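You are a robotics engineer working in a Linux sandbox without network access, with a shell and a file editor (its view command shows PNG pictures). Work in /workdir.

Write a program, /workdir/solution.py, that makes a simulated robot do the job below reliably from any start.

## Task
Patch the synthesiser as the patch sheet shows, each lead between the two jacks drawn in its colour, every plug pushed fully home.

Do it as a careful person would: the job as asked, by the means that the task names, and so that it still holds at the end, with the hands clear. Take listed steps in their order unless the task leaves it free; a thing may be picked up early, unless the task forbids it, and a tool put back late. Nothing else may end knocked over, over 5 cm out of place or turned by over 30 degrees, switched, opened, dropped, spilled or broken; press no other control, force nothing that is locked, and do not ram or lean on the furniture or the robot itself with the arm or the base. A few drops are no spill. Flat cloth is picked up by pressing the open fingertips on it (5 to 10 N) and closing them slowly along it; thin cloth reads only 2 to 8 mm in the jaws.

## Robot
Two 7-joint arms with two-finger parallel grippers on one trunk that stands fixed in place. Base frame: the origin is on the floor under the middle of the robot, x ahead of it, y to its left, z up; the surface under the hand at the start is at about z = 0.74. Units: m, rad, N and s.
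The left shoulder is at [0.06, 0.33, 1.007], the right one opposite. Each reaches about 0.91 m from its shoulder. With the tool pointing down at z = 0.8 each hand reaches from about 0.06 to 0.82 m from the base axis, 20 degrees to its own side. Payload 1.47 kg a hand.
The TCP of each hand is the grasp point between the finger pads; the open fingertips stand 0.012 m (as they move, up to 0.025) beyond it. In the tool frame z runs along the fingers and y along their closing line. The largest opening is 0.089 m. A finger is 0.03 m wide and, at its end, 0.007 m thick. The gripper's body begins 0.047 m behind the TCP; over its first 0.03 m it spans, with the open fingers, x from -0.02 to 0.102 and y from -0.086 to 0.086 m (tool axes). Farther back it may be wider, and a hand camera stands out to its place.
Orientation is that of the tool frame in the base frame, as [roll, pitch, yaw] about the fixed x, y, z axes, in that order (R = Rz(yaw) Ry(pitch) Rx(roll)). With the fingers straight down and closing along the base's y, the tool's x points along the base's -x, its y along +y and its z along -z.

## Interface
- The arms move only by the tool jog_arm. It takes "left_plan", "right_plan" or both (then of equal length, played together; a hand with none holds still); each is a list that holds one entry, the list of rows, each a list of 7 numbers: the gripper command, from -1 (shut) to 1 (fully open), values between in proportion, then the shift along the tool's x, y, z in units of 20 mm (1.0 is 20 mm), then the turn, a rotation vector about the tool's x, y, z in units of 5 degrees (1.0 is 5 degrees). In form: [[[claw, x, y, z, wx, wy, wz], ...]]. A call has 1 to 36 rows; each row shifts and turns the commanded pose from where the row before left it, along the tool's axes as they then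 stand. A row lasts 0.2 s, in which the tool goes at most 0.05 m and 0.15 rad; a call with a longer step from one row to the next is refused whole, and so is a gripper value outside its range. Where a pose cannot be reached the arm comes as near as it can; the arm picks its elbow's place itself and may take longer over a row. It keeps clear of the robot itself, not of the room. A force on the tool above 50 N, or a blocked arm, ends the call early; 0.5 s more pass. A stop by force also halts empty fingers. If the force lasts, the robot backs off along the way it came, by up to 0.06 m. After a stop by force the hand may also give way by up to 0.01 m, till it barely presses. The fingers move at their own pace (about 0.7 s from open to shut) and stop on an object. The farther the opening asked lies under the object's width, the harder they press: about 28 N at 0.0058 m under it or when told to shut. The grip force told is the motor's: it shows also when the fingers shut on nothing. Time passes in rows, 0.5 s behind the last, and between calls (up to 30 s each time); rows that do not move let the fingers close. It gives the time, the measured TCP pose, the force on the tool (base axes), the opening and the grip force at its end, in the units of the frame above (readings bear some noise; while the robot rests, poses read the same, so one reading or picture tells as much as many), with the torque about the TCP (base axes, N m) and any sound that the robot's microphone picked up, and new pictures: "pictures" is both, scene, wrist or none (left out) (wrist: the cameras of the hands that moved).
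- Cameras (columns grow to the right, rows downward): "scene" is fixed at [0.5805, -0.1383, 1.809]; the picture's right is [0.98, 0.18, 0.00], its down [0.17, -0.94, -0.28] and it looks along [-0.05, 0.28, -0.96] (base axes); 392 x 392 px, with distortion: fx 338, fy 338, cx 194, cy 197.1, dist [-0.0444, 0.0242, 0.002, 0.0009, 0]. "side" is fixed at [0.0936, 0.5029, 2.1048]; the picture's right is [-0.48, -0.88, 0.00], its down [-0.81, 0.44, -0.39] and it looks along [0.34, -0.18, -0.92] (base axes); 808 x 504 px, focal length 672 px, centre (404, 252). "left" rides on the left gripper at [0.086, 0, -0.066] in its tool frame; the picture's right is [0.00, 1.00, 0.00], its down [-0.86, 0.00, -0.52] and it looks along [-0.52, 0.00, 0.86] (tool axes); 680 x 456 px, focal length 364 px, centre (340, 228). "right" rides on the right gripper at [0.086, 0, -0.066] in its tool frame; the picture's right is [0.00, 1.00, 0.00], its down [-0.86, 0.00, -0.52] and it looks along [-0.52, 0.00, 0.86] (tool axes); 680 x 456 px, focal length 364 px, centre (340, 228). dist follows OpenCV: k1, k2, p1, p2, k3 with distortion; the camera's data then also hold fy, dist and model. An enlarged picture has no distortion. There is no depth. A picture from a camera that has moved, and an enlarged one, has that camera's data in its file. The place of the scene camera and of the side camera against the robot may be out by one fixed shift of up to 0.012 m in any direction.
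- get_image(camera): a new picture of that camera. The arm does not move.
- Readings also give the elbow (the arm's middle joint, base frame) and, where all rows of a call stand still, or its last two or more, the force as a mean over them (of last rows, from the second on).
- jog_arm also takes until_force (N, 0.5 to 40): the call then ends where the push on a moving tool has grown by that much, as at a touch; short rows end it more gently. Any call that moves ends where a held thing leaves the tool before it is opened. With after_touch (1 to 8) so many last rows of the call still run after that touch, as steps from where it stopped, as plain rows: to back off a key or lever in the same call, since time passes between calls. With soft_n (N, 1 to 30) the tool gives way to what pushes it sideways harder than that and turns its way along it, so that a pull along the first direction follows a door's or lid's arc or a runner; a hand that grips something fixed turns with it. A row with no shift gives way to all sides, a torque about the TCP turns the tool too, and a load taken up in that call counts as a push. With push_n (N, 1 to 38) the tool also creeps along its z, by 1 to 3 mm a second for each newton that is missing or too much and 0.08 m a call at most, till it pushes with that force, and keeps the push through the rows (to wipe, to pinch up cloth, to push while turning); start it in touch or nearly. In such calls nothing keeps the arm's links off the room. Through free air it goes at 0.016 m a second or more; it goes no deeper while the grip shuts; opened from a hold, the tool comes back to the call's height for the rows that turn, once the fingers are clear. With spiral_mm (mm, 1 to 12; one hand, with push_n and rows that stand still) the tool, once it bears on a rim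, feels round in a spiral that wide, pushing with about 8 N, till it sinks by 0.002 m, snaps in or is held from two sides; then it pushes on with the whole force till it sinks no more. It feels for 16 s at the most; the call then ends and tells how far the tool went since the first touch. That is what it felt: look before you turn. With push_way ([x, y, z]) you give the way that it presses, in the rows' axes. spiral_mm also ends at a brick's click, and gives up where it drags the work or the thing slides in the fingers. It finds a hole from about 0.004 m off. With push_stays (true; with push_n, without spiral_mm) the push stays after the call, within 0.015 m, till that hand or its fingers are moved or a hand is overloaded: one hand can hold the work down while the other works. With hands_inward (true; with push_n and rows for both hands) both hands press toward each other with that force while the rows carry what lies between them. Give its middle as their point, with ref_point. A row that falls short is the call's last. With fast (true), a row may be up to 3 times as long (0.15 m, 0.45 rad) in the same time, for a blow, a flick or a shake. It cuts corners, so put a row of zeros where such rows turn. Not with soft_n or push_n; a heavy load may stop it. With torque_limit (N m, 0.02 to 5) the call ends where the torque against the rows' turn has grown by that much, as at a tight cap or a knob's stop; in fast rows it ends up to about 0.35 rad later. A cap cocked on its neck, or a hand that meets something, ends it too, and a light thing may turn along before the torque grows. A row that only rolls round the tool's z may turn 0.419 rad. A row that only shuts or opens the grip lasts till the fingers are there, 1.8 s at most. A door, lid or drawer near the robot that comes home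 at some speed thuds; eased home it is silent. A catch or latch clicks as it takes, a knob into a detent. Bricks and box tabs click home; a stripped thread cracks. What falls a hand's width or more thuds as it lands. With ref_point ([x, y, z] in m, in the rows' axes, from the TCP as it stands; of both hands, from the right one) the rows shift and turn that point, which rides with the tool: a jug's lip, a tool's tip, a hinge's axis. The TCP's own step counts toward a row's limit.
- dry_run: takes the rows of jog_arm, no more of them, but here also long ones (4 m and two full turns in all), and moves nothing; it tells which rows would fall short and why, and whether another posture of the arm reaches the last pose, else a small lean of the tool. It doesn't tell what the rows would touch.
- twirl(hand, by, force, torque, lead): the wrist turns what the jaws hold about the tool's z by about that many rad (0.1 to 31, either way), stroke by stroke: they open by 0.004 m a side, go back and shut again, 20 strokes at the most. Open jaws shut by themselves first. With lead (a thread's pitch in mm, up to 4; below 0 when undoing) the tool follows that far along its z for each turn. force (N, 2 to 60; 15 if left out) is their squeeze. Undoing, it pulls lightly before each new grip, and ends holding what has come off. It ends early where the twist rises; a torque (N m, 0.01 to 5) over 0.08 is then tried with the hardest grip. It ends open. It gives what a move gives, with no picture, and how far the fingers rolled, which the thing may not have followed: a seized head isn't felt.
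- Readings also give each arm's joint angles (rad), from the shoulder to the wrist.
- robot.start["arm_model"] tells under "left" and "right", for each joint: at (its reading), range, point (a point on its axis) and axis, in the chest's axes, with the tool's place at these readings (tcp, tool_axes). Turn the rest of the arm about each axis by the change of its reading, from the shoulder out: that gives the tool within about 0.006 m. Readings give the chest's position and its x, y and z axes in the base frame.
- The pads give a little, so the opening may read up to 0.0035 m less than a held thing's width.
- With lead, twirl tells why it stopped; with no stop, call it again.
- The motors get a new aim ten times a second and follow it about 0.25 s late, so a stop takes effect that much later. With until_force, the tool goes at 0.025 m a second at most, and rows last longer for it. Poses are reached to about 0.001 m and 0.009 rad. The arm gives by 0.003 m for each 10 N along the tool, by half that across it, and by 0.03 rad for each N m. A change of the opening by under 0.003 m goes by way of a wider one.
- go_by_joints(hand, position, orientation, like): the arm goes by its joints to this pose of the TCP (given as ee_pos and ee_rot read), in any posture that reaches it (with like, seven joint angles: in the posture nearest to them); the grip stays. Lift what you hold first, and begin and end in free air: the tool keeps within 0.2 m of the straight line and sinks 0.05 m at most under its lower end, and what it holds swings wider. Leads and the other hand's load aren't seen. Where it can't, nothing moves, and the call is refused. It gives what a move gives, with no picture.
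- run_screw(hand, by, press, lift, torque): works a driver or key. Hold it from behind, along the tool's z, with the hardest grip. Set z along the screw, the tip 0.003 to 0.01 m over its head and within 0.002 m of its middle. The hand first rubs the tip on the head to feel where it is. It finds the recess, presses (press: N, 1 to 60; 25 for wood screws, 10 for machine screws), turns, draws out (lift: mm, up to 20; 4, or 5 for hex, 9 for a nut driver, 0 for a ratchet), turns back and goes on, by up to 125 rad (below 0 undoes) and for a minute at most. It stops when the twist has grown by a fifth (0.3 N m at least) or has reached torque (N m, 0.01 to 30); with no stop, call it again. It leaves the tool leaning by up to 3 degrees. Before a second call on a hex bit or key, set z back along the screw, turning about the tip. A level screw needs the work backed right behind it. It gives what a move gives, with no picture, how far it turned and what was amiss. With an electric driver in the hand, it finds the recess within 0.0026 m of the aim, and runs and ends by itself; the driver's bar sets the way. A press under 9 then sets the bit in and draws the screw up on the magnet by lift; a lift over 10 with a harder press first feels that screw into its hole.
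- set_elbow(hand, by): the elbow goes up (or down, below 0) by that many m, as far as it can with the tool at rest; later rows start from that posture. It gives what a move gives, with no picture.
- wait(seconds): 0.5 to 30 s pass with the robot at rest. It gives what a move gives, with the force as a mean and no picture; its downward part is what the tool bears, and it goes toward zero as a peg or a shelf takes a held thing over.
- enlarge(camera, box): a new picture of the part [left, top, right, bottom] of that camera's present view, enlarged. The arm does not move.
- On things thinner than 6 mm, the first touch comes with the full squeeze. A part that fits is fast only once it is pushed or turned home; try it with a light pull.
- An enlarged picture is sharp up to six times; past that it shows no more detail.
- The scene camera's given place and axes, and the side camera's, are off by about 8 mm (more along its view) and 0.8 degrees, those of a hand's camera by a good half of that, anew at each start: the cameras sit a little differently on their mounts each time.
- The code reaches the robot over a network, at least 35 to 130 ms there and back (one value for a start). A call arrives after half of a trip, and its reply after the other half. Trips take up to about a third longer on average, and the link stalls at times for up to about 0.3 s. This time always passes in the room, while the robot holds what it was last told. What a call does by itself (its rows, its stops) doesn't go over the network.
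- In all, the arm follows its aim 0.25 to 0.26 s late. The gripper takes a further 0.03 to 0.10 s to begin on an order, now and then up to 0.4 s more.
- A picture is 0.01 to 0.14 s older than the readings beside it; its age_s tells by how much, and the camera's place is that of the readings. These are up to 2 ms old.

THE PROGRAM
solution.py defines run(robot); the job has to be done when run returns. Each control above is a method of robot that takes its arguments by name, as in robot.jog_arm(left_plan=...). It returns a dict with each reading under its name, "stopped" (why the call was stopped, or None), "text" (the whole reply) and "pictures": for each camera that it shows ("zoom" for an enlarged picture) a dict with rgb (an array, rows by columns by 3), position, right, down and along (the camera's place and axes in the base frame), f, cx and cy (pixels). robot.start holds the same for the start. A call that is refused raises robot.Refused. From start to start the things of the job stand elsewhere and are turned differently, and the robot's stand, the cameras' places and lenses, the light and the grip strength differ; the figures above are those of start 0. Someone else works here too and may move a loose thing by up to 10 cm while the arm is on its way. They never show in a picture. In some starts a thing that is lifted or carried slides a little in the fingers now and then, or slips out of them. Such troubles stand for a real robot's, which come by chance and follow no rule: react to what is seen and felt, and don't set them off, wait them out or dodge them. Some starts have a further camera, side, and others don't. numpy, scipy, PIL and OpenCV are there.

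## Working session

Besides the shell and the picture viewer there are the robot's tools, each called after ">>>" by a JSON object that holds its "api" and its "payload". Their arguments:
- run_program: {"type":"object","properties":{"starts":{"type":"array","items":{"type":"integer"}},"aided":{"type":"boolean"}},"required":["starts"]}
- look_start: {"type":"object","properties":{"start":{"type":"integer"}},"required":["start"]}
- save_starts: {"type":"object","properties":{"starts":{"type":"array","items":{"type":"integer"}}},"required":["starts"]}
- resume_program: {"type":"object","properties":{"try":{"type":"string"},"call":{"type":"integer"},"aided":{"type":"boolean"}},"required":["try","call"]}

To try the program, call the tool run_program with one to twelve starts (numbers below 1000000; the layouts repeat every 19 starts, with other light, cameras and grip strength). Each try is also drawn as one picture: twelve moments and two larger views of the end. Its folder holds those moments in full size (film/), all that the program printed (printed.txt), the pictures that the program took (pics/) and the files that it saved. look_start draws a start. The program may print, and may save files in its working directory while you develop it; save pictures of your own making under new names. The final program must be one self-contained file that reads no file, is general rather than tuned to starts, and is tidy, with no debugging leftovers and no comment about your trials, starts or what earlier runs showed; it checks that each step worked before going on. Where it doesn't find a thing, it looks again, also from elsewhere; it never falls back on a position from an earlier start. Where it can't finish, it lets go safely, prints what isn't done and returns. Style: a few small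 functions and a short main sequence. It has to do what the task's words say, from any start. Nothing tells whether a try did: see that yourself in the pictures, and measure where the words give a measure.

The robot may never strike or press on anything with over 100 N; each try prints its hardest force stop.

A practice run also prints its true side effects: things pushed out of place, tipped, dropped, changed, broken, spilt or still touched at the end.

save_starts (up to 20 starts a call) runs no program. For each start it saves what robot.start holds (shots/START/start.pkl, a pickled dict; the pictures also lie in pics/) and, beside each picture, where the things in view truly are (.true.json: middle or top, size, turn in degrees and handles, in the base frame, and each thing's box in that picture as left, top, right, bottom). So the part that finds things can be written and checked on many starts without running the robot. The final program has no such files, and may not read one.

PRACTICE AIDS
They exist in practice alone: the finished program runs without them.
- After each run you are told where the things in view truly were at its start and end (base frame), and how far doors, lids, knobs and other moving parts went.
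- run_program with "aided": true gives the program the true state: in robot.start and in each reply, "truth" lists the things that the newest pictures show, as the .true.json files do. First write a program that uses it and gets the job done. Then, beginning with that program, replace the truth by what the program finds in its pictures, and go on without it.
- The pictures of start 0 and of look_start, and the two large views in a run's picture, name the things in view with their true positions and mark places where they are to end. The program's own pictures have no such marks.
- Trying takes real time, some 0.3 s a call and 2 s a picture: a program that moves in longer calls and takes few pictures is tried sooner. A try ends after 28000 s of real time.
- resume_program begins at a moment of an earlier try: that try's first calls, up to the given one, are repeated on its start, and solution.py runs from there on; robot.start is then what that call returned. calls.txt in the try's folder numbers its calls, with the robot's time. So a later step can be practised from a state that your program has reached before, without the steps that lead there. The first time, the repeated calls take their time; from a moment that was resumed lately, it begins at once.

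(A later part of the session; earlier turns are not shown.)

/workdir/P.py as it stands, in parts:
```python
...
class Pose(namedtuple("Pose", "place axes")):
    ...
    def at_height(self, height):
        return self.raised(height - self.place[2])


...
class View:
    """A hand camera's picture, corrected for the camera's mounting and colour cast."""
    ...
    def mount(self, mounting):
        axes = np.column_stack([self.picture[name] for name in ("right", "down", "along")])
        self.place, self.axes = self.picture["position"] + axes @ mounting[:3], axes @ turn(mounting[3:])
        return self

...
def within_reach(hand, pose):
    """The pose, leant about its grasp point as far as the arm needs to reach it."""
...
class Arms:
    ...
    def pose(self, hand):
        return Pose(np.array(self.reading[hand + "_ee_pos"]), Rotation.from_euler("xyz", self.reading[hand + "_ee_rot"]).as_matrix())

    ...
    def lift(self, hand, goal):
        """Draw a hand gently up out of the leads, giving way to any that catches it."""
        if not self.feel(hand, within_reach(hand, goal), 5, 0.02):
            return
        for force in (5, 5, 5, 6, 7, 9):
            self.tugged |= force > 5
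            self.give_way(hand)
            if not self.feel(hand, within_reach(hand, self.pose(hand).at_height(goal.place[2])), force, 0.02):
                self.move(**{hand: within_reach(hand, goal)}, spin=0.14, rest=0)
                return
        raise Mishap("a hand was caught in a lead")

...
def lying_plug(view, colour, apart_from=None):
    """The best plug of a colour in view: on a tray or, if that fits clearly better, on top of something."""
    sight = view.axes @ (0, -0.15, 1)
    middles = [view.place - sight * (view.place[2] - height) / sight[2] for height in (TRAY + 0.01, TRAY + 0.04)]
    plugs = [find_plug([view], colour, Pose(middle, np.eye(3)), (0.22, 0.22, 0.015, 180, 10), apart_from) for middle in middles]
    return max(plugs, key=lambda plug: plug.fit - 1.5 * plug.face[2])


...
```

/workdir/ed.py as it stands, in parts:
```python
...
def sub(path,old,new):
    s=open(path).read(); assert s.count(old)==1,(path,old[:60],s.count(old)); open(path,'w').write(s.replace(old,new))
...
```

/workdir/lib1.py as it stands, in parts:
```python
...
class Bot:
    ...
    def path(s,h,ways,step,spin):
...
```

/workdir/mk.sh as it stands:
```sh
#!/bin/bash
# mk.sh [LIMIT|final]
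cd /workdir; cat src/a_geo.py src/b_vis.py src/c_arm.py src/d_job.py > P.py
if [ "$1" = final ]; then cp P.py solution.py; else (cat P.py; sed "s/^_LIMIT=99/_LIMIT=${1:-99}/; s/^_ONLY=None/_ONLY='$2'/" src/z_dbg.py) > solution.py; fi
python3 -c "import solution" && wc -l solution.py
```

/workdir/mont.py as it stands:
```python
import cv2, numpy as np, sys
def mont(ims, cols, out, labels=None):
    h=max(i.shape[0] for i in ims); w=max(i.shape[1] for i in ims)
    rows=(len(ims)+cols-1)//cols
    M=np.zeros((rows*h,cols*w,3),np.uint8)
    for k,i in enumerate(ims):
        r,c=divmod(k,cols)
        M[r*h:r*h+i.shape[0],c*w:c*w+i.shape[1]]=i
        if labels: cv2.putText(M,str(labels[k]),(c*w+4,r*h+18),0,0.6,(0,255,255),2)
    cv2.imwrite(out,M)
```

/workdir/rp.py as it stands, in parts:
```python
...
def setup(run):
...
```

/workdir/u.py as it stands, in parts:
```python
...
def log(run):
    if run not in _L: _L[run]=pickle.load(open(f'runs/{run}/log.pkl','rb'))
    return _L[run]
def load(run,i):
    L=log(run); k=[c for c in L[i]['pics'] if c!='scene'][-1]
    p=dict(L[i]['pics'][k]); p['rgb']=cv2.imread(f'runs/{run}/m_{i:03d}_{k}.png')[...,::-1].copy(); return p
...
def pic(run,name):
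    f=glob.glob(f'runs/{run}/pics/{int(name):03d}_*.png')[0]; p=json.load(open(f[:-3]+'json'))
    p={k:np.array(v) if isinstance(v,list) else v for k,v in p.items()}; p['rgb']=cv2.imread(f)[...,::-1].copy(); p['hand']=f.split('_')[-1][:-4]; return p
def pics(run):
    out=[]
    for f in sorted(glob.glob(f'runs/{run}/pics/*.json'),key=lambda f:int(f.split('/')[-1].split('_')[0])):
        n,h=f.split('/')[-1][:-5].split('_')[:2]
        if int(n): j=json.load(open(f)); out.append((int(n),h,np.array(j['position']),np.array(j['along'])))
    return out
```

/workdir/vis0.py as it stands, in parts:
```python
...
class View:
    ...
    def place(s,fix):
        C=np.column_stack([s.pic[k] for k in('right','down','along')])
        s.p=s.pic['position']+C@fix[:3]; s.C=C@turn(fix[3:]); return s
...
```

```bash
cd /workdir && cat src/b_vis.py
```

```text
# Seeing

class View:
    """A hand camera's picture, corrected for the camera's mounting and colour cast."""

    def __init__(self, picture, mounting=np.zeros(6), cast=np.ones(3)):
        self.picture = picture
        self.rgb = (picture["rgb"] / cast).astype(np.float32)
        self.mount(mounting)

    def mount(self, mounting):
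        axes = np.column_stack([self.picture[name] for name in ("right", "down", "along")])
        self.place, self.axes = self.picture["position"] + axes @ mounting[:3], axes @ turn(mounting[3:])
        return self

    def pixels(self, points):
        local = (points - self.place) @ self.axes
        centre = self.picture["cx"], self.picture["cy"]
        return local[..., :2] / np.maximum(local[..., 2:], 1e-3) * self.picture["f"] + centre

    def sample(self, points):
        """The picture's colours at a two-dimensional array of points in space; black outside it."""
        return cv2.remap(self.rgb, self.pixels(points).astype(np.float32), None, cv2.INTER_LINEAR)


def patch(pose, half_x, half_y, pitch):
    """A raster of points in the x-y plane of a pose."""
    nx, ny = int(half_x / pitch), int(half_y / pitch)
    i, j = np.mgrid[-nx:nx + 1, -ny:ny + 1]
    return pose.place + (i[..., None] * pose.axes[:, 0] + j[..., None] * pose.axes[:, 1]) * pitch


def ring_mean(image, inner, outer):
    """Each pixel's mean over the ring between two radii, in pixels."""
    radius = np.hypot(*np.mgrid[-int(outer) - 1:int(outer) + 2, -int(outer) - 1:int(outer) + 2])
    kernel = np.clip(radius - inner + 0.5, 0, 1) * np.clip(outer - radius + 0.5, 0, 1)
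    return cv2.filter2D(image, -1, (kernel / kernel.sum()).astype(np.float32))


def nut_marks(rgb):
    """Bright rings round dark holes, in a raster of one pixel to the millimetre."""
    grey = np.log(rgb.mean(axis=2) + 15)
    hole, rim, panel = (ring_mean(grey, *radii) for radii in ((-1, 2.6), (4.4, 6), (7.8, 9)))
    return np.clip(np.minimum(rim - hole, 1.5 * (rim - panel) + 0.1), 0, 0.5)


def dot_marks(rgb):
    """Inked discs on paper, in a raster of one pixel to the millimetre."""
    ink = np.log(rgb.min(axis=2) + 15)
    lightest_within = cv2.dilate(ink, cv2.getStructuringElement(cv2.MORPH_ELLIPSE, (9, 9)))
    return np.clip(ring_mean(ink, 11, 13) - lightest_within, 0, 0.3) * (rgb.max(axis=2) > 0)


def grid_points(pose):
    return pose.place + GRID @ pose.axes.T


def find_grid(view, guess, reach, swing, marks):
    """Slide, turn and scale the jack grid in its plane; return its mean mark, pose and points."""
    points = patch(guess, reach + 0.09, reach + 0.17, 0.001)
    marked = cv2.GaussianBlur(cv2.dilate(marks(view.sample(points)), np.ones((3, 3))), (0, 0), 1.5)
    size, best = 2 * int(reach / 0.001) + 1, (-1,)
    corner = (np.array(marked.shape) - size) // 2
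    for angle in np.radians(np.arange(-swing, swing + 1, 1.0)):
        for scale in np.arange(0.92, 1.09, 0.02):
            steps = np.round(GRID @ turn(UP * angle).T * scale / 0.001).astype(int)[:, :2] + corner
            total = sum(marked[i:i + size, j:j + size] for i, j in steps) / len(GRID)
            if total.max() > best[0]:
                found = points[tuple((steps + np.unravel_index(total.argmax(), total.shape)).T)]
                best = total.max(), Pose(found.mean(axis=0), guess.axes @ turn(UP * angle)), found
    return best


def find_nut(view, near, reach):
    """The middle of the empty jack within reach of a point, or None."""
    points = patch(Pose(near, np.eye(3)), reach + 0.01, reach + 0.01, 0.00025)
    rgb = view.sample(points)
    grey = np.log(rgb.mean(axis=2) + 15)
    hole, rim, panel = (ring_mean(grey, *radii) for radii in ((-1, 13.6), (16.8, 24.8), (29.6, 36)))
    mark = (np.minimum(rim - hole, 0.15 + rim - panel) + 2 * rim - hole - panel)[40:-40, 40:-40]
    i, j = np.unravel_index(mark.argmax(), mark.shape)
    if mark[i, j] > 0.4 and 0 < min(i, j) and max(i, j) < len(mark) - 1 and rgb[i + 10:i + 70, j + 10:j + 70].any(axis=2).all():
        return points[i + 40, j + 40]
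    return None


def calibrate(views, panel):
    """Fit the panel's pose and both cameras' mountings to the jacks seen in (hand, view) pairs."""
    def unpack(x):
        return Pose(x[:3], turn(UP * x[3])), {"left": x[4:10], "right": x[10:]}

    def misfit(x):
        pose, mounting = unpack(x)
        errors = [view.mount(mounting[hand]).pixels(grid_points(pose)[list(nuts)]) - list(nuts.values())
                  for hand, view, nuts in seen if nuts]
        return np.concatenate([np.concatenate(errors).ravel(), x[4:] / np.tile([0.008] * 3 + [0.016] * 3, 2)])

    x = np.r_[panel.place, np.radians(azimuth_of(panel.axes[:, 0])), np.zeros(12)]
    for first in (True, False):
        panel, mounting = unpack(x)
        seen = []
        for hand, view in views:
            view.mount(mounting[hand])
            guesses = find_grid(view, panel, 0.03, 3, nut_marks)[2] if first else grid_points(panel)
            nuts = [find_nut(view, guess, 0.004) for guess in guesses]
            seen.append((hand, view, {k: view.pixels(nut) for k, nut in enumerate(nuts) if nut is not None}))
        if sum(len(nuts) >= 8 for _, _, nuts in seen) < len(views) - 1:
            raise Mishap("too few jacks were seen to calibrate the cameras")
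        x = least_squares(misfit, x, loss="soft_l1", f_scale=0.5, x_scale=0.01).x
    return unpack(x)


def print_marks(view, panel, margin=0):
    """The panel's white lettering, lines and nuts, in a raster of one pixel to the millimetre."""
    points = patch(panel.moved(x=0.03), 0.0955 + margin / 1000, 0.1505 + margin / 1000, 0.001)
    grey = np.log(view.sample(points).min(axis=2) + 25)
    marks = np.clip(cv2.morphologyEx(grey, cv2.MORPH_TOPHAT, np.ones((5, 5))), 0, 0.5)
    return cv2.GaussianBlur(marks, (0, 0), 0.7) - cv2.GaussianBlur(marks, (0, 0), 4)


def match_panel(view, panel, pattern):
    """Where the panel's printed pattern lies now, and how well it matches there, up to 1."""
    marks = print_marks(view, panel, 120)

    def cut_out(x, shape):
        """The marks about a middle shifted by x[:2] millimetres and turned by x[2] degrees."""
        axes = turn(UP * np.radians(x[2]))[:2, :2]
        corner = (np.array(marks.shape) - 1) / 2 + x[:2] - axes @ (np.array(shape) - 1) / 2
        return cv2.warpAffine(marks, np.column_stack([axes[::-1, ::-1], corner[::-1]]), shape[::-1], flags=cv2.WARP_INVERSE_MAP | cv2.INTER_CUBIC)

    def unlikeness(x):
        part = cut_out(x, pattern.shape)
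        return -np.sum(part * pattern) / np.sqrt(np.sum(part ** 2) * np.sum(pattern[part != 0] ** 2) + 1e-9)

    def best_shift(angle):
        totals = cv2.matchTemplate(cut_out(np.array([0, 0, angle]), marks.shape), pattern, cv2.TM_CCORR)
        shift = np.subtract(np.unravel_index(totals.argmax(), totals.shape), 120)
        return totals.max(), (*turn(UP * np.radians(angle))[:2, :2] @ shift, angle)

    near, far = (minimize(unlikeness, start, method="Nelder-Mead", options={"initial_simplex": start + np.eye(4, 3) / 2, "xatol": 0.05})
                 for start in ((0, 0, 0), max(map(best_shift, range(-20, 21)))[1]))
    fit = far if far.fun < 1.25 * near.fun else near
    middle = panel.moved(x=0.03 + fit.x[0] / 1000, y=fit.x[1] / 1000)
    return Pose(middle.place, panel.axes @ turn(UP * np.radians(fit.x[2]))).moved(x=-0.03), -fit.fun


def colour_cast(view, panel):
    """The tint that a camera gives to the neutral panel."""
    mean = view.sample(patch(panel, 0.038, 0.125, 0.001)).mean(axis=(0, 1))
    return mean / mean.mean()


def read_sheet(view, panel):
    """The two jacks (as indices of GRID) of each colour on the sheet behind the panel, or None."""
    guess = Pose(panel.place + (0.185, 0, 0.04), frame(heading(180, -15), UP))
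    _, sheet, dots = find_grid(view, guess, 0.11, 6, dot_marks)
    jacks = {}
    for k, dot in enumerate(dots):
        around = view.sample(patch(Pose(dot, sheet.axes), 0.015, 0.015, 0.001))
        paper = np.percentile(around, 85, axis=(0, 1))
        ink = np.median(around[10:-10, 10:-10], axis=(0, 1)) / np.maximum(paper, 1)
        colour = max(TONES, key=lambda name: unit(ink) @ unit(np.array(TONES[name])))
        if colour != "white" or ink.max() > 0.8:
            jacks.setdefault(colour, []).append(k)
    return jacks if jacks and all(len(pair) == 2 for pair in jacks.values()) else None


@lru_cache(maxsize=None)
def colour_table(colour):
    """How surely each colour, in steps of four, is that of such a lead: shaded, glossy or overexposed."""
    light, gloss = np.mgrid[15:320:3, 0:1:11j].reshape(2, -1, 1)
    gloss = gloss * light ** 2 / 900
    shades = np.hstack([np.minimum(light * TONES[colour] + gloss, 234), 0.25 * gloss])
    cells = np.moveaxis(np.mgrid[2:236:4, 2:236:4, 2:236:4], 0, -1)
    distance = cKDTree(shades).query(np.insert(cells, 3, 0, axis=-1), distance_upper_bound=30)[0]
    light = cells.max(axis=-1)
    lit = (light - 25) / 55 if colour == "white" else (np.ptp(cells, axis=-1) - 10) / (18 + 0.02 * light)
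    return np.clip(2 - distance / (5 + 0.04 * light), 0, 1) * np.clip(lit, 0, 1)


def colour_match(rgb, colour):
    return colour_table(colour)[tuple(np.moveaxis(np.minimum(rgb, 234).astype(int) // 4, -1, 0))]


def plug_scores(view, colour, faces, ways, gap, bare, strictness=0.5):
    """How well each supposed plug fits the picture in colour and outline, up to 1."""
    sight = unit(faces - view.place)
    side = unit(np.cross(ways, sight))
    basis = np.stack([ways, side, np.cross(ways, side), np.cross(sight, side)], axis=1) / 1000
    gap = max(gap, 800 * np.linalg.norm(faces[0] - view.place) / view.picture["f"])
    across, ahead = np.eye(4)[[1, 3]]

    def colours(rows):
        """Rows give millimetres along the plug, across it, round it towards the camera, and ahead in the picture."""
        return view.sample(faces[:, None] + np.array(rows) @ basis)

    def step(rows, offset):
        return np.linalg.norm(colours(rows + offset) - colours(rows - offset), axis=2)

    def edge(rows, normal, tangent):
        strength = np.maximum(step(rows, normal * gap) - step(rows, tangent * gap), 0)
        return (strength / (strength + 4 + 16 * min(TONES[colour]) ** 2)).mean(axis=1)

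    def flanks(alongs, radii):
        return [edge([(along, sign * radius, 0, 0) for along, radius in np.broadcast(alongs, radii)], across, ahead) for sign in (1, -1)]

    def rim(along, offsets):
        return edge([(along, offset, np.sqrt(6.5 ** 2 - offset ** 2), 0) for offset in offsets], ahead, across)

    match = colour_match(colours([(-along, offset, 5, 0) for along in (4, 14, 24) for offset in (-3, 3)] + [(-36, 0, 3, 0)]), colour).mean(axis=1)
    barrel = [*flanks(np.linspace(-2, -26, 5), 6.5), rim(0, (-4, -1.5, 1.5, 4))]
    tail = np.mean([*flanks((-34, -37, -39), (3.8, 3.3, 3)), *flanks((-45, -48), 2.1), rim(-28, (-5.5, 5.5))], axis=0)
    plain = 1 - edge([(-along, offset, 5, 0) for along in np.linspace(5, 23, 5) for offset in (-3, 3)], ahead, across)
    score = 0.14 * sum(barrel) + 0.2 * np.min(barrel, axis=0) + 0.38 * tail
    if bare:
        shaft = np.mean(flanks(np.linspace(8, 26, 4), 3.2), axis=0) + edge([(26.8, 0, 0, 3.2)], ahead, across) / 2
        score = 0.7 * score + 0.2 * (shaft - np.mean(flanks((35, 39, 43), 2.4), axis=0))
    return match ** strictness * plain * score


def sits_home(view, jack, colour):
    """Whether a plug of this colour stands on a jack, the foot of its barrel right on the nut."""
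    facing = azimuth_of(view.place - jack)
    foot = [[jack + heading(facing + side) * BARREL_WIDTH / 2 + UP * height for side in (-35, 0, 35)] for height in (0.002, 0.004, 0.006)]
    faces = jack + np.mgrid[-1:2, -1:2, -1:4].reshape(3, -1).T / 1000
    return (colour_match(view.sample(np.array(foot)), colour).mean() > 0.52
            and plug_scores(view, colour, faces, np.tile(-UP, (len(faces), 1)), 0.6, False).max() > 0.38)


def stands_out(view, colour, faces, ways):
    """A quick sieve: how far each supposed barrel has the colour and differs from both its sides."""
    middles = faces - ways * BARREL / 2
    side = unit(np.cross(ways, middles - view.place)) * 0.0105
    ahead, behind, left, right = (view.sample((middles + step).reshape(500, -1, 3)).reshape(-1, 3)
                                  for step in (ways * 0.008, ways * -0.008, side, -side))
    contrast = np.minimum(*(np.abs(beside - ahead).sum(axis=1) for beside in (left, right))) - np.abs(behind - ahead).sum(axis=1)
    return colour_match(ahead, colour) * np.tanh(2 * contrast / (ahead.sum(axis=1) + 10))


def find_plug(views, colour, guess, spread, apart_from=None, bare=True):
    """The plug of a colour that fits the views best.

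    It is sought with its face near guess.place and its way near guess's x axis;
    spread bounds the shifts along x, y and z and the turns towards y and z.
    """
    def plugs(x):
        yaw, pitch = np.radians(x[:, 3:]).T
        local = np.column_stack([np.cos(yaw) * np.cos(pitch), np.sin(yaw) * np.cos(pitch), np.sin(pitch)])
        return guess.place + x[:, :3] @ guess.axes.T, local @ guess.axes.T

    def ranked(x, rate, count):
        faces, ways = plugs(x)
        score = np.mean([rate(view, faces, ways) for view in views], axis=0)
        if apart_from is not None:
            offset, sight = faces - apart_from.face + (apart_from.way - ways) * BARREL / 2, apart_from.face - views[0].place
            offset -= sight * offset[:, 2:] / sight[2]
            score[np.linalg.norm(np.cross(offset, apart_from.way), axis=1) + np.abs(offset @ apart_from.way) / 4 < 0.011] = -1
        return x[np.argsort(-score)[:count]], score.max()

    random, spread = np.random.default_rng(0), np.array(spread, float)
    count, strictness = (300000, 1) if spread[1] > 0.06 else (30000, 0.5)
    x = random.uniform(-spread, spread, (count, 5))
    x, _ = ranked(x, lambda view, faces, ways: stands_out(view, colour, faces, ways), 4000)
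    scatter = np.minimum(spread / 2, (0.004, 0.002, 0.004, 8, 8))
    for gap in np.geomspace(2.5, 0.3, 14):
        best, score = ranked(x, lambda view, faces, ways: plug_scores(view, colour, faces, ways, gap, bare, strictness), 100)
        young = np.repeat(best, 10, axis=0)
        young += random.normal(0, 0.4, (len(young), 1)) * (random.permutation(young) - young) * (gap < 1.5)
        x = np.vstack([best, np.clip(young + random.normal(size=young.shape) * scatter, -spread, spread)])
        scatter *= 0.78
    return Plug(*(part[0] for part in plugs(best)), score)
```

```bash
cd /workdir && cat rp.py ed.py t25.py mkres2.py shp.py sm.py; cat src/z_dbg.py src/y_scen.py; ls runs | tail -30
```

```text
from u import *
import P,os
def setup(run):
    f=f'runs/{run}/cal.pkl'
    if not os.path.exists(f):
        L=pics(run); p=pic(run,L[0][0])
        fit,panel,_=P.find_grid(P.View(p),P.Pose(np.array([.57,.16,P.PANEL]),np.eye(3)),.14,20,P.nut_marks)
        views=[(h,P.View(pic(run,n))) for n,h,_,_ in L[1:7]]
        panel,mount=P.calibrate(views,panel); pattern=np.mean([P.print_marks(v,panel) for _,v in views],axis=0)
        cast={h:P.colour_cast(v,panel) for h,v in views}
        pickle.dump((tuple(panel),mount,pattern,cast),open(f,'wb'))
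    panel,mount,pattern,cast=pickle.load(open(f,'rb'))
    def view(n):
        p=pic(run,n); return P.View(p,mount[p['hand']],cast[p['hand']])
    return P.Pose(*panel),pattern,view
def ps(p): return f"{p.fit:.2f} {np.round(p.face,3)} {np.round(p.way,2)}"
if __name__=='__main__':
    panel,pattern,view=setup('030_start4012'); print(panel.place)
    for n in (126,144,154,167,170,177,190,192,215):
        pn,l=P.match_panel(view(n),panel,pattern); print(n,np.round((pn.place-panel.place)*1000,1),round(l,2))
    for n in (26,154,167,177,190):
        v=view(n); a=P.lying_plug(v,'purple'); print(n,ps(a),'|',ps(P.lying_plug(v,'purple',a)))
    for n in (26,154,170,192,218):
        v=view(n); print(n,v.sample(np.array([[[.669,.405,.76],[.703,.405,.76],[.686,.405,.748],[.652,.405,.748]]])).round())
    for m,n in ((167,170),(190,192),(154,170),(154,218)):
        v=view(m); a=P.lying_plug(v,'purple'); 
        for g in (a,P.lying_plug(v,'purple',a)): print(m,n,ps(P.find_plug([v,view(n)],'purple',P.Pose(g.face,P.frame(P.UP,g.way)),(0.018,0.015,0.025,15,15))))
A,V,J,G,D='src/c_arm.py','src/b_vis.py','src/d_job.py','src/a_geo.py','src/z_dbg.py'
def sub(path,old,new):
    s=open(path).read(); assert s.count(old)==1,(path,old[:60],s.count(old)); open(path,'w').write(s.replace(old,new))
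def between(path,a,b,new):
    s=open(path).read(); i=s.index(a); j=s.index(b,i+1) if b else len(s); open(path,'w').write(s[:i]+new+s[j:])
from rp import *
import sys
from multiprocessing import Pool
order=[1,5,4,8,0,7,3,11,6,14,10,13,9,16,12,17]
def feats(view,near):
    pts=P.patch(P.Pose(near,np.eye(3)),.0115,.0115,.00025); rgb=view.sample(pts)
    if not rgb.any(axis=2).all(): return None
    grey=np.log(rgb.mean(axis=2)+15)
    hole,rim,panel=(P.ring_mean(grey,*r) for r in((-1,13.6),(16.8,24.8),(29.6,36)))
    mark=(np.minimum(rim-hole,.15+rim-panel)+2*rim-hole-panel)[40:-40,40:-40]
    c=rgb[22:-22,22:-22].reshape(-1,3)
    return mark.max(),np.mean(np.ptp(c,axis=1)/(c.max(axis=1)+15)),P.find_nut(view,near,.002) is not None
def one(run):
    cv2.setNumThreads(1)
    panel,pattern,view=setup(run); L=pics(run); out=[]; k=0
    for j in range(10,len(L)-1):
        n,h,p,a=L[j]; n2,h2,p2,a2=L[j+1]
        if k<16 and h==h2=='left' and n2==n+2 and np.linalg.norm((p-p2)[:2])<.02 and p2[2]>.915 and p[2]-p2[2]>.07:
            for m,kind in((n,0),(n2,1)):
                v=view(m); pn,l=P.match_panel(v,panel,pattern); G=P.grid_points(pn if l>.3 else panel)
                for i in range(18):
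                    f=feats(v,G[i])
                    if f: out.append((int(run[-4:]),m,kind,k,i,i in order[:k],*f))
            k+=1
    return out
if __name__=='__main__':
    R=[d[5:] for d in sorted(glob.glob('runs/030_*')) if d[-4:] not in('4012',)]
    with Pool(4) as pool: A=np.array(sum(pool.map(one,R),[]),float)
    np.save('x/nuts.npy',A)
    for kind in(0,1):
      for occ in(0,1):
        B=A[(A[:,2]==kind)&(A[:,5]==occ)]; print(kind,occ,len(B),'mark',np.percentile(B[:,6],[10,25,50,90,99,100]).round(2),'sat',np.percentile(B[:,7],[1,10,50,75,90]).round(2),'found',B[:,8].mean().round(3))
    B=A[(A[:,5]==1)&(A[:,8]==1)]; print(len(B)); B=B[B[:,7]<.15]; print(B[np.argsort(-B[:,6])][:25].round(2))
# mkres2.py RUN seated(comma) codefile : resume a clean run; code defines test(p, arms, robot)
import sys,base64,pickle,subprocess,zlib
subprocess.run(['./mk.sh','9'],stdout=subprocess.DEVNULL)
from rp import *
run=sys.argv[1]; setup(run); panel,mount,pattern,cast=pickle.load(open(f'runs/{run}/cal.pkl','rb'))
L=pics(run); origin=P.find_grid(P.View(pic(run,L[0][0])),P.Pose(np.array([.57,.16,P.PANEL]),np.eye(3)),.14,20,P.nut_marks)[1].place
st=dict(origin=origin,panel=panel,mount=mount,pattern=pattern,cast=cast,seated=[int(x) for x in sys.argv[2].split(',') if x],tray={},
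  sheet=dict(white=[1,5],red=[4,8],purple=[0,7],yellow=[3,11],blue=[6,14],green=[10,13],pink=[9,16],orange=[12,17]))
for n,h,_,_ in L[8:10]:
    p=pic(run,n); p['jpg']=cv2.imencode('.jpg',p.pop('rgb')[...,::-1])[1].tobytes(); st['tray'][h]=p
src=open('solution.py').read()+f'''
import base64 as _b,zlib as _z
_ST=_pk.loads(_z.decompress(_b.b64decode({base64.b64encode(zlib.compress(pickle.dumps(st)))!r})))
'''+'''
def _main(robot):
    p=Patcher(robot); a=p.arms
    p.origin,p.panel,p.pattern,p.sheet,p.seated=_ST['origin'],Pose(*_ST['panel']),_ST['pattern'],_ST['sheet'],set(_ST['seated'])
    a.mounting,a.cast=_ST['mount'],_ST['cast']
    p.tray_views={h:View(dict(c,rgb=cv2.imdecode(np.frombuffer(c['jpg'],np.uint8),1)[...,::-1]),a.mounting[h],a.cast[h]) for h,c in _ST['tray'].items()}
    for h in SHOULDER: a.opening[h]=0 if a.reading[h+'_finger_force']>8 else a.width(h)
    test(p,a,robot)
'''+open(sys.argv[3]).read()
open('solution.py','w').write(src); import solution
# shp.py NNN cols s:i ... (pictures of a clean run)
import sys
from u import *
ims=[pic(f"{sys.argv[1]}_start{a.split(':')[0]}",a.split(':')[1])['rgb'][...,::-1].copy() for a in sys.argv[3:]]
c=int(sys.argv[2])
if c>2: ims=[cv2.resize(i,None,fx=2/c,fy=2/c,interpolation=cv2.INTER_AREA) for i in ims]
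mont(ims,c,'v/a.png',sys.argv[3:])
# sm.py NNN : summary of all starts of a run
import sys,glob,re
from u import *
for d in sorted(glob.glob(f'runs/{sys.argv[1]}_*'),key=lambda x:int(re.findall(r'\d+',x)[-1])):
    run=d[5:]
    try: L=log(run)
    except Exception as e: print(run,'no log'); continue
    cal=[r for r in L if r['name']=='calibrate']; S=cal[-1]['out'][0][0] if cal else np.zeros(3)
    mv=[(i,r) for i,r in enumerate(L) if 'left_elbow' in r]
    e=max((r['left_elbow'][1]-S[1],i) for i,r in mv)
    print(f"== {run} S=({S[0]:.2f},{S[1]:.2f}) n={len(L)} t={mv[-1][1]['time_s']:.0f} real={sum(r['real'] for _,r in mv)/60:.0f}min elbow {e[0]:.3f}@{e[1]}", open(d+'/printed.txt').read().strip().replace('\n',' / ')[-150:])
    out=[]; lead=''
    for i,r in enumerate(L):
        if r['name']=='note' and r['who']=='lead': lead=r['out'][0]
        w=r['who'].replace('patch_lead.','').replace('advance.','')
        if r['name']=='MISHAP': out.append(f"{i} {lead} {w}: {r['out'][0][:90]}")
        if r['name']=='ERR' and 'Mishap' not in r['text']: out.append(f"{i} {lead} {w} ERR {r['text'].strip().splitlines()[-1][:150]}")
        if r['name']=='find_nut' and 'insert' in w and (r['out'] is None or np.linalg.norm(r['out']-r['args'][1])>.003): out.append(f"{i} {lead} nut "+('None' if r['out'] is None else str(((r['out']-r['args'][1])*1000).round(1))))
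        if r['name']=='match_panel':
            dd=np.linalg.norm(r['out'][0][0]-r['args'][1][0])*1000
            if dd>4 or r['out'][1]<.33: out.append(f"{i} {lead} panel {dd:.1f}mm like {r['out'][1]:.2f}")
        if 'lift.feel' in r['who'] and r.get('stopped'):
            h='left' if 'left_plan' in r['opts'] else 'right'
            out.append(f"{i} {lead} SNAG {h[0]} z{r[h+'_ee_pos'][2]:.3f} F{r[h+'_force']} M{r[h+'_moment']}")
        if 'opts' in r:
            for l in r['text'].split('\n'):
                if 'first touch' in l:
                    v=np.array(eval(l[l.index('['):]))*1000
                    if 'snap' not in r['text'] or v[2]<-31 or np.hypot(v[0],v[1])>3: out.append(f"{i} {lead} went {v.round(1)} {'snap' if 'snap' in r['text'] else 'NOSNAP'}")
                elif 'leant' in l or 'left the' in l or (l.startswith('heard') and 'snap' not in l) or 'short' in l: out.append(f"{i} {lead} {w}: {l[:110]}")
    print('\n'.join('   '+o for o in out[:int(sys.argv[2]) if len(sys.argv)>2 else 14]))


# ---- practice only ----
import pickle as _pk, sys as _sys, time as _tm, traceback as _tb
_LOG=[]
def _who():
    f=_sys._getframe(2); out=[]
    while f:
        n=f.f_code.co_name
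        if n in ('_main','run'): break
        if not n.startswith(('<','_')) and n not in('play',): out.append(n)
        f=f.f_back
    return '.'.join(out[::-1][-3:])
def _save(): _pk.dump(_LOG,open('log.pkl','wb'))
class _Proxy:
    def __init__(s,r): s._r=r; s.start=r.start; s.Refused=r.Refused
    def __getattr__(s,name):
        def _call(**k):
            who=_who(); t=_tm.time()
            try: o=getattr(s._r,name)(**k)
            except Exception as e:
                _LOG.append(dict(name='ERR',who=who,text=name+' '+repr(e),pics={})); raise
            rec={a:b for a,b in o.items() if a!='pictures'}
            rec.update(name=name,who=who,real=_tm.time()-t,opts={a:(len(b[0]) if a.endswith('plan') else b) for a,b in k.items()},pics={})
            for c,p in (o.get('pictures') or {}).items():
                p['index']=len(_LOG); rec['pics'][c]={a:b for a,b in p.items() if a!='rgb'}
                cv2.imwrite(f'm_{len(_LOG):03d}_{c}.png',p['rgb'][...,::-1])
            _LOG.append(rec)
            if len(_LOG)%10==0: _save()
            return o
        return _call
def _plain(x):
    if isinstance(x,View): return ('view',x.picture.get('index'))
    if isinstance(x,(tuple,list)): return [_plain(a) for a in x]
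    if isinstance(x,dict): return {a:_plain(b) for a,b in x.items()}
    if isinstance(x,np.ndarray) and x.size>99: return None
    return x.__name__ if callable(x) else x
def _spy(name):
    fn=globals()[name]
    def _w(*a,**k):
        who=_who(); t=_tm.process_time(); o=fn(*a,**k)
        if 'calibrate' not in who: _LOG.append(dict(name=name,who=who,args=_plain(a),kw=_plain(k),out=_plain(o),cpu=_tm.process_time()-t,pics={}))
        return o
    globals()[name]=_w
for _n in ('find_plug','find_nut','calibrate','read_sheet','colour_cast','match_panel','sits_home'): _spy(_n)
_P=[]
_init=Patcher.__init__
def _pinit(s,r): _init(s,r); _P.append(s)
Patcher.__init__=_pinit
_over=Patcher.insert
def _ins(s,jack,*a,**k):
    _LOG.append(dict(name='note',who='insert',out=_plain((s.jack(jack),tuple(s.grasp),(s.camera_side(jack),))),pics={})); return _over(s,jack,*a,**k)
Patcher.insert=_ins
_feel=Arms.feel
def _fl(s,hand,goal,force,step):
    o=_feel(s,hand,goal,force,step)
    if o and step==0.02 and force!=10: s.robot.get_image(camera=hand)
    return o
Arms.feel=_fl
_minit=Mishap.__init__
_MAXM=11
def _mi(s,*a):
    _LOG.append(dict(name='MISHAP',who=_who(),out=a,pics={})); _minit(s,*a)
    if sum(x['name']=='MISHAP' for x in _LOG)>_MAXM: raise _Enough()
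Mishap.__init__=_mi
class _Enough(BaseException): pass
_lead=Patcher.patch_lead
_LIMIT=99
def _pl(s,*a,**k):
    if len(s.seated)>=2*_LIMIT: raise _Enough()
    _LOG.append(dict(name='note',who='lead',out=a,pics={})); return _lead(s,*a,**k)
Patcher.patch_lead=_pl
_ONLY=None
_order=lead_order
def lead_order(sh): return _ONLY.split(',') if _ONLY else _order(sh)
_main=run
def run(robot):
    r=_Proxy(robot)
    try: _main(r)
    except _Enough: pass
    except Exception as e:
        _LOG.append(dict(name='ERR',who='',text=_tb.format_exc(),pics={})); print('ERR',repr(e)[:200])
    for c in ('left','right'): r.get_image(camera=c)
    r.enlarge(camera='scene',box=[110,110,290,290])
    _save(); print('leads',len(_P[0].seated)/2,'mishaps',sum(x['name']=='MISHAP' for x in _LOG))

# ---- fault injection ----
_N={}
def _once(key,n=1):
    _N[key]=_N.get(key,0)+1; return _N[key]==n
def _note(t): _LOG.append(dict(name='MISHAP',who='INJECT',out=(t,),pics={}))
def _drop(a,hand):
    a.grip(hand,0.03); a.grip(hand,0)
def _wrap(name,before=None,after=None):
    f=getattr(Patcher,name)
    def _w(s,*a):
        if before: before(s,*a)
        o=f(s,*a)
        if after: after(s,*a)
        return o
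    setattr(Patcher,name,_w)
def _scenario(name):
    global _ONLY
    _ONLY='white,red'
    if name=='miss':
        def _b(s,i):
            if _once(('i',i)): _note('offset'); s.grasp=Plug(s.grasp.face+(0.012,0,0),s.grasp.way)
        _wrap('insert',_b); _ONLY='white'
    if name=='squeeze':
        def _b(s,c):
            if not _once('sq'): return
            h,v,p=s.search(c); q=lying_plug(v,c,p); a=s.arms; g=over_lying_plug(h,Plug((p.face+q.face)/2,p.way)).moved(x=-0.035)
            a.opening[h]=0.062; a.move(**{h:g.raised(0.03)}); a.feel(h,g.raised(-0.012),3,0.003); a.move(**{h:a.pose(h).raised(0.005)}); a.grip(h,0.0255); a.grip(h,0.05); _note('squeezed')
        _wrap('fetch',_b)
        def _b2(s):
            if not _once('pp'): return
            a=s.arms; s.press_home(5); _note('pressed home one')
            s.straddle(4,0.012); a.pinch('left',BARREL_WIDTH); a.move(left=a.pose('left').raised(0.012),step=0.004); s.leave_plug(); _note('pulled 12mm')
        _wrap('inspect',_b2)
    if name=='dropR':
        _wrap('present',after=lambda s:_once('d') and (_note('drop R'),_drop(s.arms,'right'))); _ONLY='white,green'
    if name=='dropA':
        _wrap('insert',before=lambda s,i:_once('d') and (_note('drop A'),_drop(s.arms,'left')))
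        _wrap('insert',before=lambda s,i:i==4 and _once('e') and (_note('drop B from R'),_drop(s.arms,'right'),s.arms.opening.update(right=0.03)))
    if name=='dropB':
        _wrap('insert',before=lambda s,i:i==8 and _once('d') and (_note('drop B'),_drop(s.arms,'left')))
    if name=='dropL':
        _wrap('pass_to_right',before=lambda s,c:_once('d') and (_note('drop L at meeting'),_drop(s.arms,'left'))); _ONLY='purple,yellow'
        def _b(s,i):
            if i==3 and _once('e'): _note('drop both'); _drop(s.arms,'right'); _drop(s.arms,'left')
        _wrap('insert',_b)
    if name=='pop':
        def _b(s):
            if _once('p'): s.unplug(5); s.seated.add(5); s.arms.move(left=s.arms.pose('left').moved(x=0.04)); s.leave_plug(); _note('popped 5')
        _wrap('inspect',_b)
    if name=='catchmiss':
        def _b(s,g):
            if g.place[2]>1.05: return
            _N['t']=_N.get('t',0)+1
            if _N['t'] in (1,2,3): s.arms.move(right=g.moved(z=0.02),step=0.02,rest=0); raise Mishap('fake miss')
        _wrap('pinch_shaft',_b); _ONLY='purple,yellow'
    if name.startswith('lay'):
        _ONLY=name[4:]
        def _b(s,g):
            if g.place[2]>1.05: return
            _N['t']=_N.get('t',0)+1
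            if _N['t'] in (1,2,3): s.arms.move(right=g,step=0.02,rest=0); raise Mishap('fake miss')
        _wrap('pinch_shaft',_b)
    if name=='letgo':
        def _b(s,c):
            _N['t']=_N.get('t',0)+1
            if _N['t'] in (1,2,3): raise Mishap('fake take')
        _wrap('take',_b)
        def _b2(s,c):
            if c=='yellow':
                _N['c']=_N.get('c',0)+1
                if _N['c'] in (1,2,3): raise Mishap('fake catch')
        _wrap('catch',_b2); _ONLY='white,yellow'
_run2=run
def run(robot):
    name=_SCEN.get(tuple(np.round(robot.start['left_ee_pos']+robot.start['right_ee_pos'],3).tolist()))
    print('scenario',name)
    if name: _scenario(name)
    _run2(robot)
027_start12
027_start15
027_start16
027_start17
027_start3
028_start12
028_start15
028_start16
028_start17
029_start12
029_start15
029_start16
029_start7
030_start4009
030_start4012
030_start4013
030_start4014
030_start4016
030_start4018
030_start4021
030_start4022
030_start4024
030_start4025
030_start4026
030_start4027
031_start4022
032_start4022
033_start4022
034_start4022
035_start4022
```

```bash
cd /workdir && cat u.py && nproc && python3 - <<'E'
from ed import *
sub(A,"within_reach(hand, self.pose(hand).at_height(goal.place[2])), force","within_reach(hand, Pose(goal.place, self.pose(hand).axes)), force")
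E
./mk.sh final; ls runs | sed 's/_.*//' | uniq -c | tr '\n' ' '; python3 shp.py 030 2 4012:26 4012:154 4012:170 4012:218
```

```text
import pickle,cv2,numpy as np,glob,time
from mont import mont
np.set_printoptions(precision=4,suppress=True,linewidth=200)
_L={}
def log(run):
    if run not in _L: _L[run]=pickle.load(open(f'runs/{run}/log.pkl','rb'))
    return _L[run]
def load(run,i):
    L=log(run); k=[c for c in L[i]['pics'] if c!='scene'][-1]
    p=dict(L[i]['pics'][k]); p['rgb']=cv2.imread(f'runs/{run}/m_{i:03d}_{k}.png')[...,::-1].copy(); return p
def tplugs(tr): return np.array([t['centre'] for t in tr if 'plug' in t['name']])
def draw(im,v,pl,col=(0,255,0)):
    s=np.cross(pl.way,pl.face-v.place); s/=np.linalg.norm(s)
    q=v.pixels(np.array([pl.face+s*.0065,pl.face-pl.way*.028+s*.0065,pl.face-pl.way*.028-s*.0065,pl.face-s*.0065,pl.face,pl.face+pl.way*.03,pl.face]))
    cv2.polylines(im,[np.round(q*8).astype(np.int32)],True,col,1,cv2.LINE_AA,3)

import json
def pic(run,name):
    f=glob.glob(f'runs/{run}/pics/{int(name):03d}_*.png')[0]; p=json.load(open(f[:-3]+'json'))
    p={k:np.array(v) if isinstance(v,list) else v for k,v in p.items()}; p['rgb']=cv2.imread(f)[...,::-1].copy(); p['hand']=f.split('_')[-1][:-4]; return p
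def pics(run):
    out=[]
    for f in sorted(glob.glob(f'runs/{run}/pics/*.json'),key=lambda f:int(f.split('/')[-1].split('_')[0])):
        n,h=f.split('/')[-1][:-5].split('_')[:2]
        if int(n): j=json.load(open(f)); out.append((int(n),h,np.array(j['position']),np.array(j['along'])))
    return out
2
1066 solution.py
      1 002       1 003       1 004       8 005       2 006       4 007       2 008       2 009       4 010       8 011       1 012       1 013       1 014       1 015       1 016       8 017       1 018       1 019       8 020      10 021       4 022      12 023       6 024      12 025       8 026       6 027       4 028       4 029      12 030       1 031       1 032       1 033       1 034       1 035 
```

View /workdir/v/a.png

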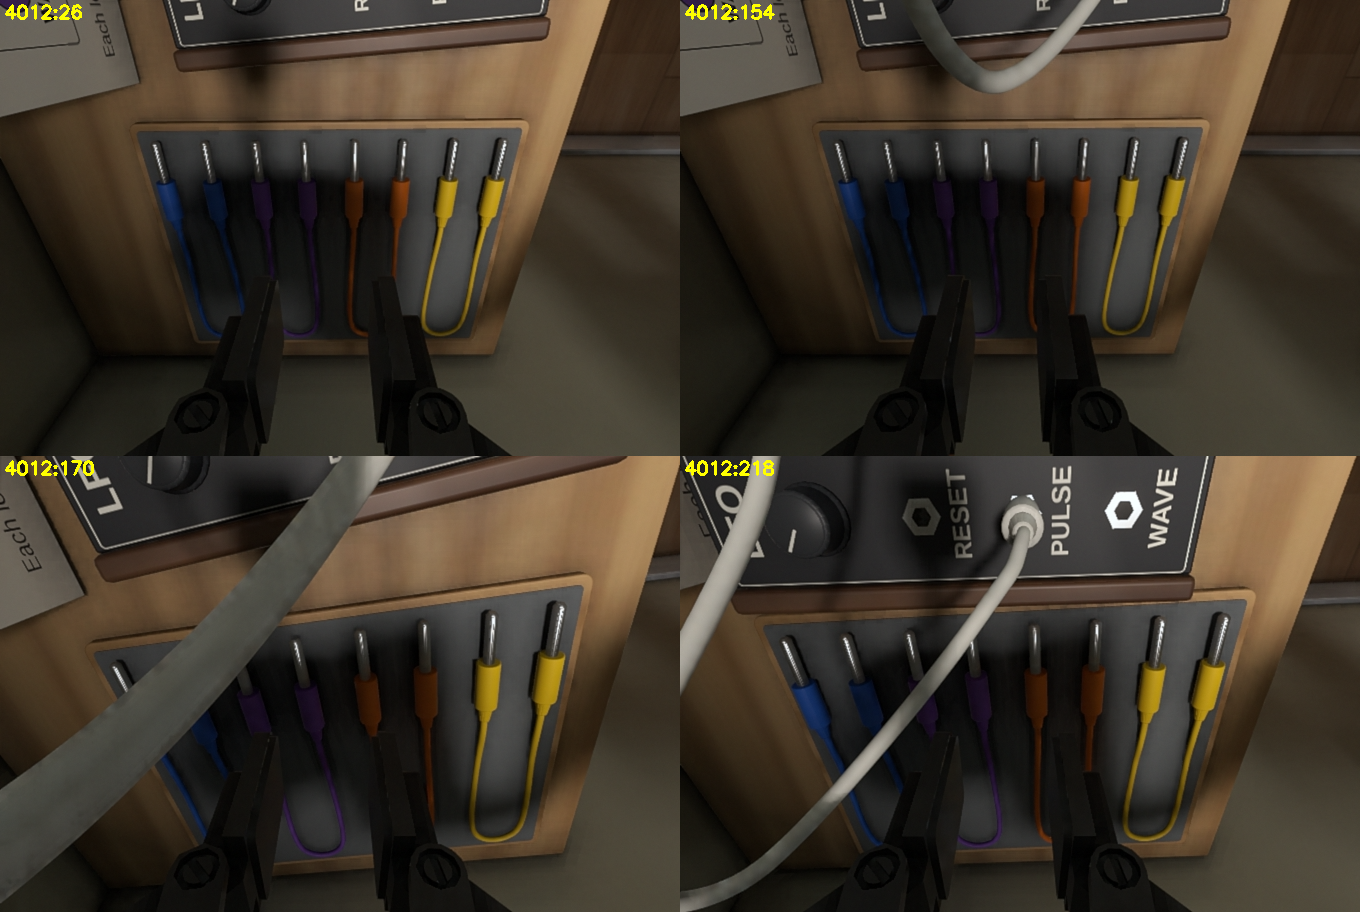

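```bash
cd /workdir && cat > t26.py <<'E'
from rp import *
import sys,os
D=[]
for d in sorted(glob.glob('runs/0[23]*')):
    run=d[5:]
    if run[:3] not in('020','021','023','025','026','030'): continue
    try:
        if os.path.exists(d+'/log.pkl'):
            L=log(run); cal=[r for r in L if r['name']=='calibrate'][-1]['out']; mount=cal[1]
            cc=[r['out'] for r in L if r['name']=='colour_cast']; cast={'left':cc[2],'right':cc[-1]} if len(cc)>=6 else {'left':cc[0],'right':cc[-1]}
            i0=[i for i,r in enumerate(L) if r['name']=='read_sheet'][-1]
            idx=[(i,list(r['pics'])[0]) for i,r in enumerate(L) if i>i0 and r['pics']][:2]
            vs={h:(load(run,i),mount[h],cast[h]) for i,h in idx}
        else:
            setup(run); _,mount,_,cast=pickle.load(open(d+'/cal.pkl','rb'))
            vs={h:(pic(run,n),mount[h],cast[h]) for n,h,_,_ in pics(run)[8:10]}
        if len(vs)==2: D.append((run,vs))
    except Exception as e: print(run,repr(e))
seen=set(); E=[]
for run,vs in D[::-1]:
    s=run.split('start')[1]
    if s in seen: continue
    seen.add(s); E.append((run,vs))
pickle.dump(E,open('x/trays.pkl','wb'))
out=[]
for run,vs in E:
    o=[]
    for h in('left','right'):
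        m=cv2.medianBlur(vs[h][0]['rgb'].max(axis=2),61)[150:250,200:480]; o+=[int(np.percentile(m,3)),int(np.median(m))]
    out.append((min(o[0],o[2]),run,o))
print(len(out))
for x in sorted(out): print(x[1],x[2],end=' | ')
E
python3 t26.py
```

```text
023_start1023 IndexError('list index out of range')
59
030_start4012 [14, 37, 22, 62] | 030_start4016 [16, 40, 18, 69] | 021_start333 [18, 36, 21, 60] | 025_start3009 [40, 93, 19, 59] | 026_start6 [25, 58, 20, 55] | 023_start1016 [24, 48, 21, 64] | 023_start1022 [24, 54, 21, 57] | 020_start5 [31, 58, 23, 56] | 025_start3013 [24, 55, 24, 81] | 030_start4009 [25, 45, 37, 82] | 025_start3010 [28, 47, 26, 61] | 026_start3 [26, 73, 26, 74] | 030_start4022 [28, 60, 33, 87] | 025_start3012 [29, 51, 39, 86] | 021_start5678 [33, 62, 30, 80] | 023_start1025 [38, 55, 30, 68] | 021_start45 [31, 52, 40, 88] | 025_start3016 [31, 52, 36, 77] | 030_start4024 [44, 68, 31, 79] | 030_start4027 [31, 45, 33, 77] | 026_start2 [32, 58, 33, 81] | 030_start4026 [32, 50, 34, 80] | 023_start1011 [33, 65, 57, 103] | 020_start8 [35, 45, 37, 59] | 021_start222 [35, 55, 41, 96] | 023_start1017 [38, 56, 35, 82] | 023_start1020 [35, 68, 49, 99] | 025_start3008 [51, 66, 35, 69] | 021_start48 [42, 54, 36, 61] | 023_start1012 [36, 51, 60, 90] | 023_start1019 [36, 62, 42, 96] | 025_start3002 [43, 62, 36, 91] | 026_start11 [36, 49, 40, 80] | 030_start4014 [36, 66, 60, 98] | 020_start10 [40, 64, 37, 76] | 021_start58 [37, 55, 44, 101] | 021_start777777 [42, 60, 37, 70] | 030_start4025 [39, 51, 50, 75] | 023_start1007 [51, 65, 40, 82] | 023_start1015 [40, 59, 52, 85] | 025_start3003 [41, 70, 40, 94] | 025_start3017 [40, 55, 65, 98] | 021_start24680 [51, 64, 41, 63] | 025_start3004 [41, 57, 44, 86] | 026_start7 [41, 56, 64, 91] | 026_start14 [46, 67, 42, 83] |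 025_start3005 [43, 66, 45, 99] | 030_start4013 [50, 64, 44, 65] | 030_start4018 [45, 66, 50, 86] | 020_start13 [46, 70, 66, 101] | 020_start0 [48, 60, 52, 82] | 020_start12 [48, 60, 55, 93] | 025_start3014 [49, 60, 95, 145] | 021_start1234 [51, 75, 63, 108] | 021_start101 [52, 66, 67, 102] | 026_start1 [52, 66, 53, 99] | 023_start1009 [56, 69, 80, 123] | 030_start4021 [59, 79, 67, 106] | 026_start17 [75, 99, 75, 117] | 
```

```bash
cd /workdir && python3 - <<'E'
from ed import *
sub(V,'''    def pixels(self, points):''','''    def relit(self):
        """The view with deep shadows, such as the hand's own, brightened."""
        around = cv2.GaussianBlur(cv2.medianBlur(self.picture["rgb"].max(axis=2), 81).astype(np.float32), (0, 0), 8)
        self.rgb *= np.clip(np.minimum(50 / (around + 1), 200 / (self.rgb.max(axis=2) + 1)), 1, 3.5)[..., None]
        return self

    def pixels(self, points):''')
E
./mk.sh final; cat > t27.py <<'E'
from rp import *
from multiprocessing import Pool
E=dict(pickle.load(open('x/trays.pkl','rb')))
def one(run):
    cv2.setNumThreads(1); o=run
    for rel in(0,1):
        V={h:P.View(*E[run][h]) for h in E[run]}
        if rel: V={h:v.relit() for h,v in V.items()}
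        o+='\n  '
        for c in P.TONES:
            f={h:P.lying_plug(v,c) for h,v in V.items()}; h=max(f,key=lambda h:f[h].fit); g=[x for x in f if x!=h][0]
            o+=f"{c[:3]} {h[0]} {f[h].fit:.2f}/{P.lying_plug(V[h],c,f[h]).fit:.2f}/{f[g].fit:.2f}  ".replace('0.','.')
    return o
if __name__=='__main__':
    with Pool(2) as p:
        for o in p.imap(one,['030_start4012','030_start4016','021_start333','025_start3009','026_start6','023_start1016','023_start1022','020_start5']): print(o,flush=True)
E
time python3 t27.py
```

```text
1072 solution.py
030_start4012
  whi r .74/.72/.37  pin r .82/.81/.09  red r .74/.71/.31  ora l .81/.74/.27  yel l .89/.90/.23  gre r .65/.67/.00  blu l .78/.70/.00  pur l .45/.33/.00  
  whi r .74/.72/.36  pin r .82/.81/.09  red r .78/.76/.23  ora l .81/.76/.27  yel l .89/.90/.24  gre r .68/.67/.00  blu l .78/.71/.00  pur l .78/.69/.00  
030_start4016
  whi r .81/.75/.41  pin r .85/.88/.06  red r .80/.82/.39  ora l .76/.75/.28  yel l .88/.78/.21  gre r .71/.68/.00  blu l .85/.84/.00  pur l .61/.45/.02  
  whi r .81/.76/.39  pin r .85/.88/.08  red r .88/.84/.30  ora l .79/.69/.18  yel l .88/.75/.21  gre r .83/.71/.00  blu l .85/.84/.00  pur l .78/.73/.02  
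021_start333
  whi r .73/.68/.30  pin r .84/.83/.09  red r .78/.67/.18  ora l .81/.75/.29  yel l .88/.90/.25  gre r .66/.68/.00  blu l .78/.76/.00  pur l .60/.58/.00  
  whi r .73/.68/.34  pin r .83/.86/.09  red r .80/.74/.13  ora l .83/.81/.19  yel l .89/.88/.23  gre r .73/.77/.00  blu l .83/.78/.00  pur l .80/.75/.01  
025_start3009
  whi r .78/.77/.48  pin r .84/.86/.06  red r .78/.78/.23  ora l .89/.85/.42  yel l .91/.85/.21  gre r .78/.47/.00  blu l .91/.89/.00  pur l .75/.77/.02  
  whi r .77/.77/.44  pin r .86/.85/.06  red r .83/.86/.26  ora l .89/.86/.32  yel l .91/.85/.26  gre r .78/.70/.00  blu l .91/.89/.00  pur l .76/.77/.01  
026_start6
  whi r .78/.66/.41  pin r .87/.86/.04  red r .82/.79/.14  ora l .87/.85/.38  yel l .92/.91/.19  gre r .78/.68/.00  blu l .85/.81/.00  pur l .73/.68/.01  
  whi r .79/.67/.41  pin r .87/.85/.05  red r .87/.85/.10  ora l .87/.85/.36  yel l .92/.91/.18  gre r .89/.79/.00  blu l .85/.81/.00  pur l .75/.71/.01  
023_start1016
  whi r .77/.77/.40  pin r .85/.86/.04  red r .83/.76/.22  ora l .80/.82/.25  yel l .92/.87/.14  gre r .65/.64/.00  blu l .85/.79/.00  pur l .70/.66/.01  
  whi r .78/.77/.40  pin r .85/.86/.04  red r .88/.87/.15  ora l .82/.76/.13  yel l .92/.87/.14  gre r .81/.64/.00  blu l .85/.81/.00  pur l .78/.76/.02  
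023_start1022
  whi r .75/.73/.39  pin r .83/.83/.06  red r .83/.83/.19  ora l .87/.79/.26  yel l .92/.89/.20  gre r .76/.69/.00  blu l .79/.78/.00  pur l .65/.63/.01  
  whi r .75/.73/.46  pin r .83/.83/.06  red r .89/.85/.18  ora l .87/.80/.31  yel l .92/.89/.20  gre r .82/.70/.00  blu l .82/.79/.00  pur l .77/.70/.01  
020_start5
  whi r .76/.75/.34  pin r .86/.82/.05  red r .84/.81/.12  ora l .85/.80/.30  yel l .91/.91/.20  gre r .76/.67/.00  blu l .81/.77/.00  pur l .75/.67/.01  
  whi r .75/.76/.34  pin r .86/.82/.05  red r .86/.87/.15  ora l .85/.77/.18  yel l .91/.91/.20  gre r .83/.70/.00  blu l .81/.77/.00  pur l .78/.70/.01  
real	5m7.646s
user	9m47.006s
sys	0m9.713s
```

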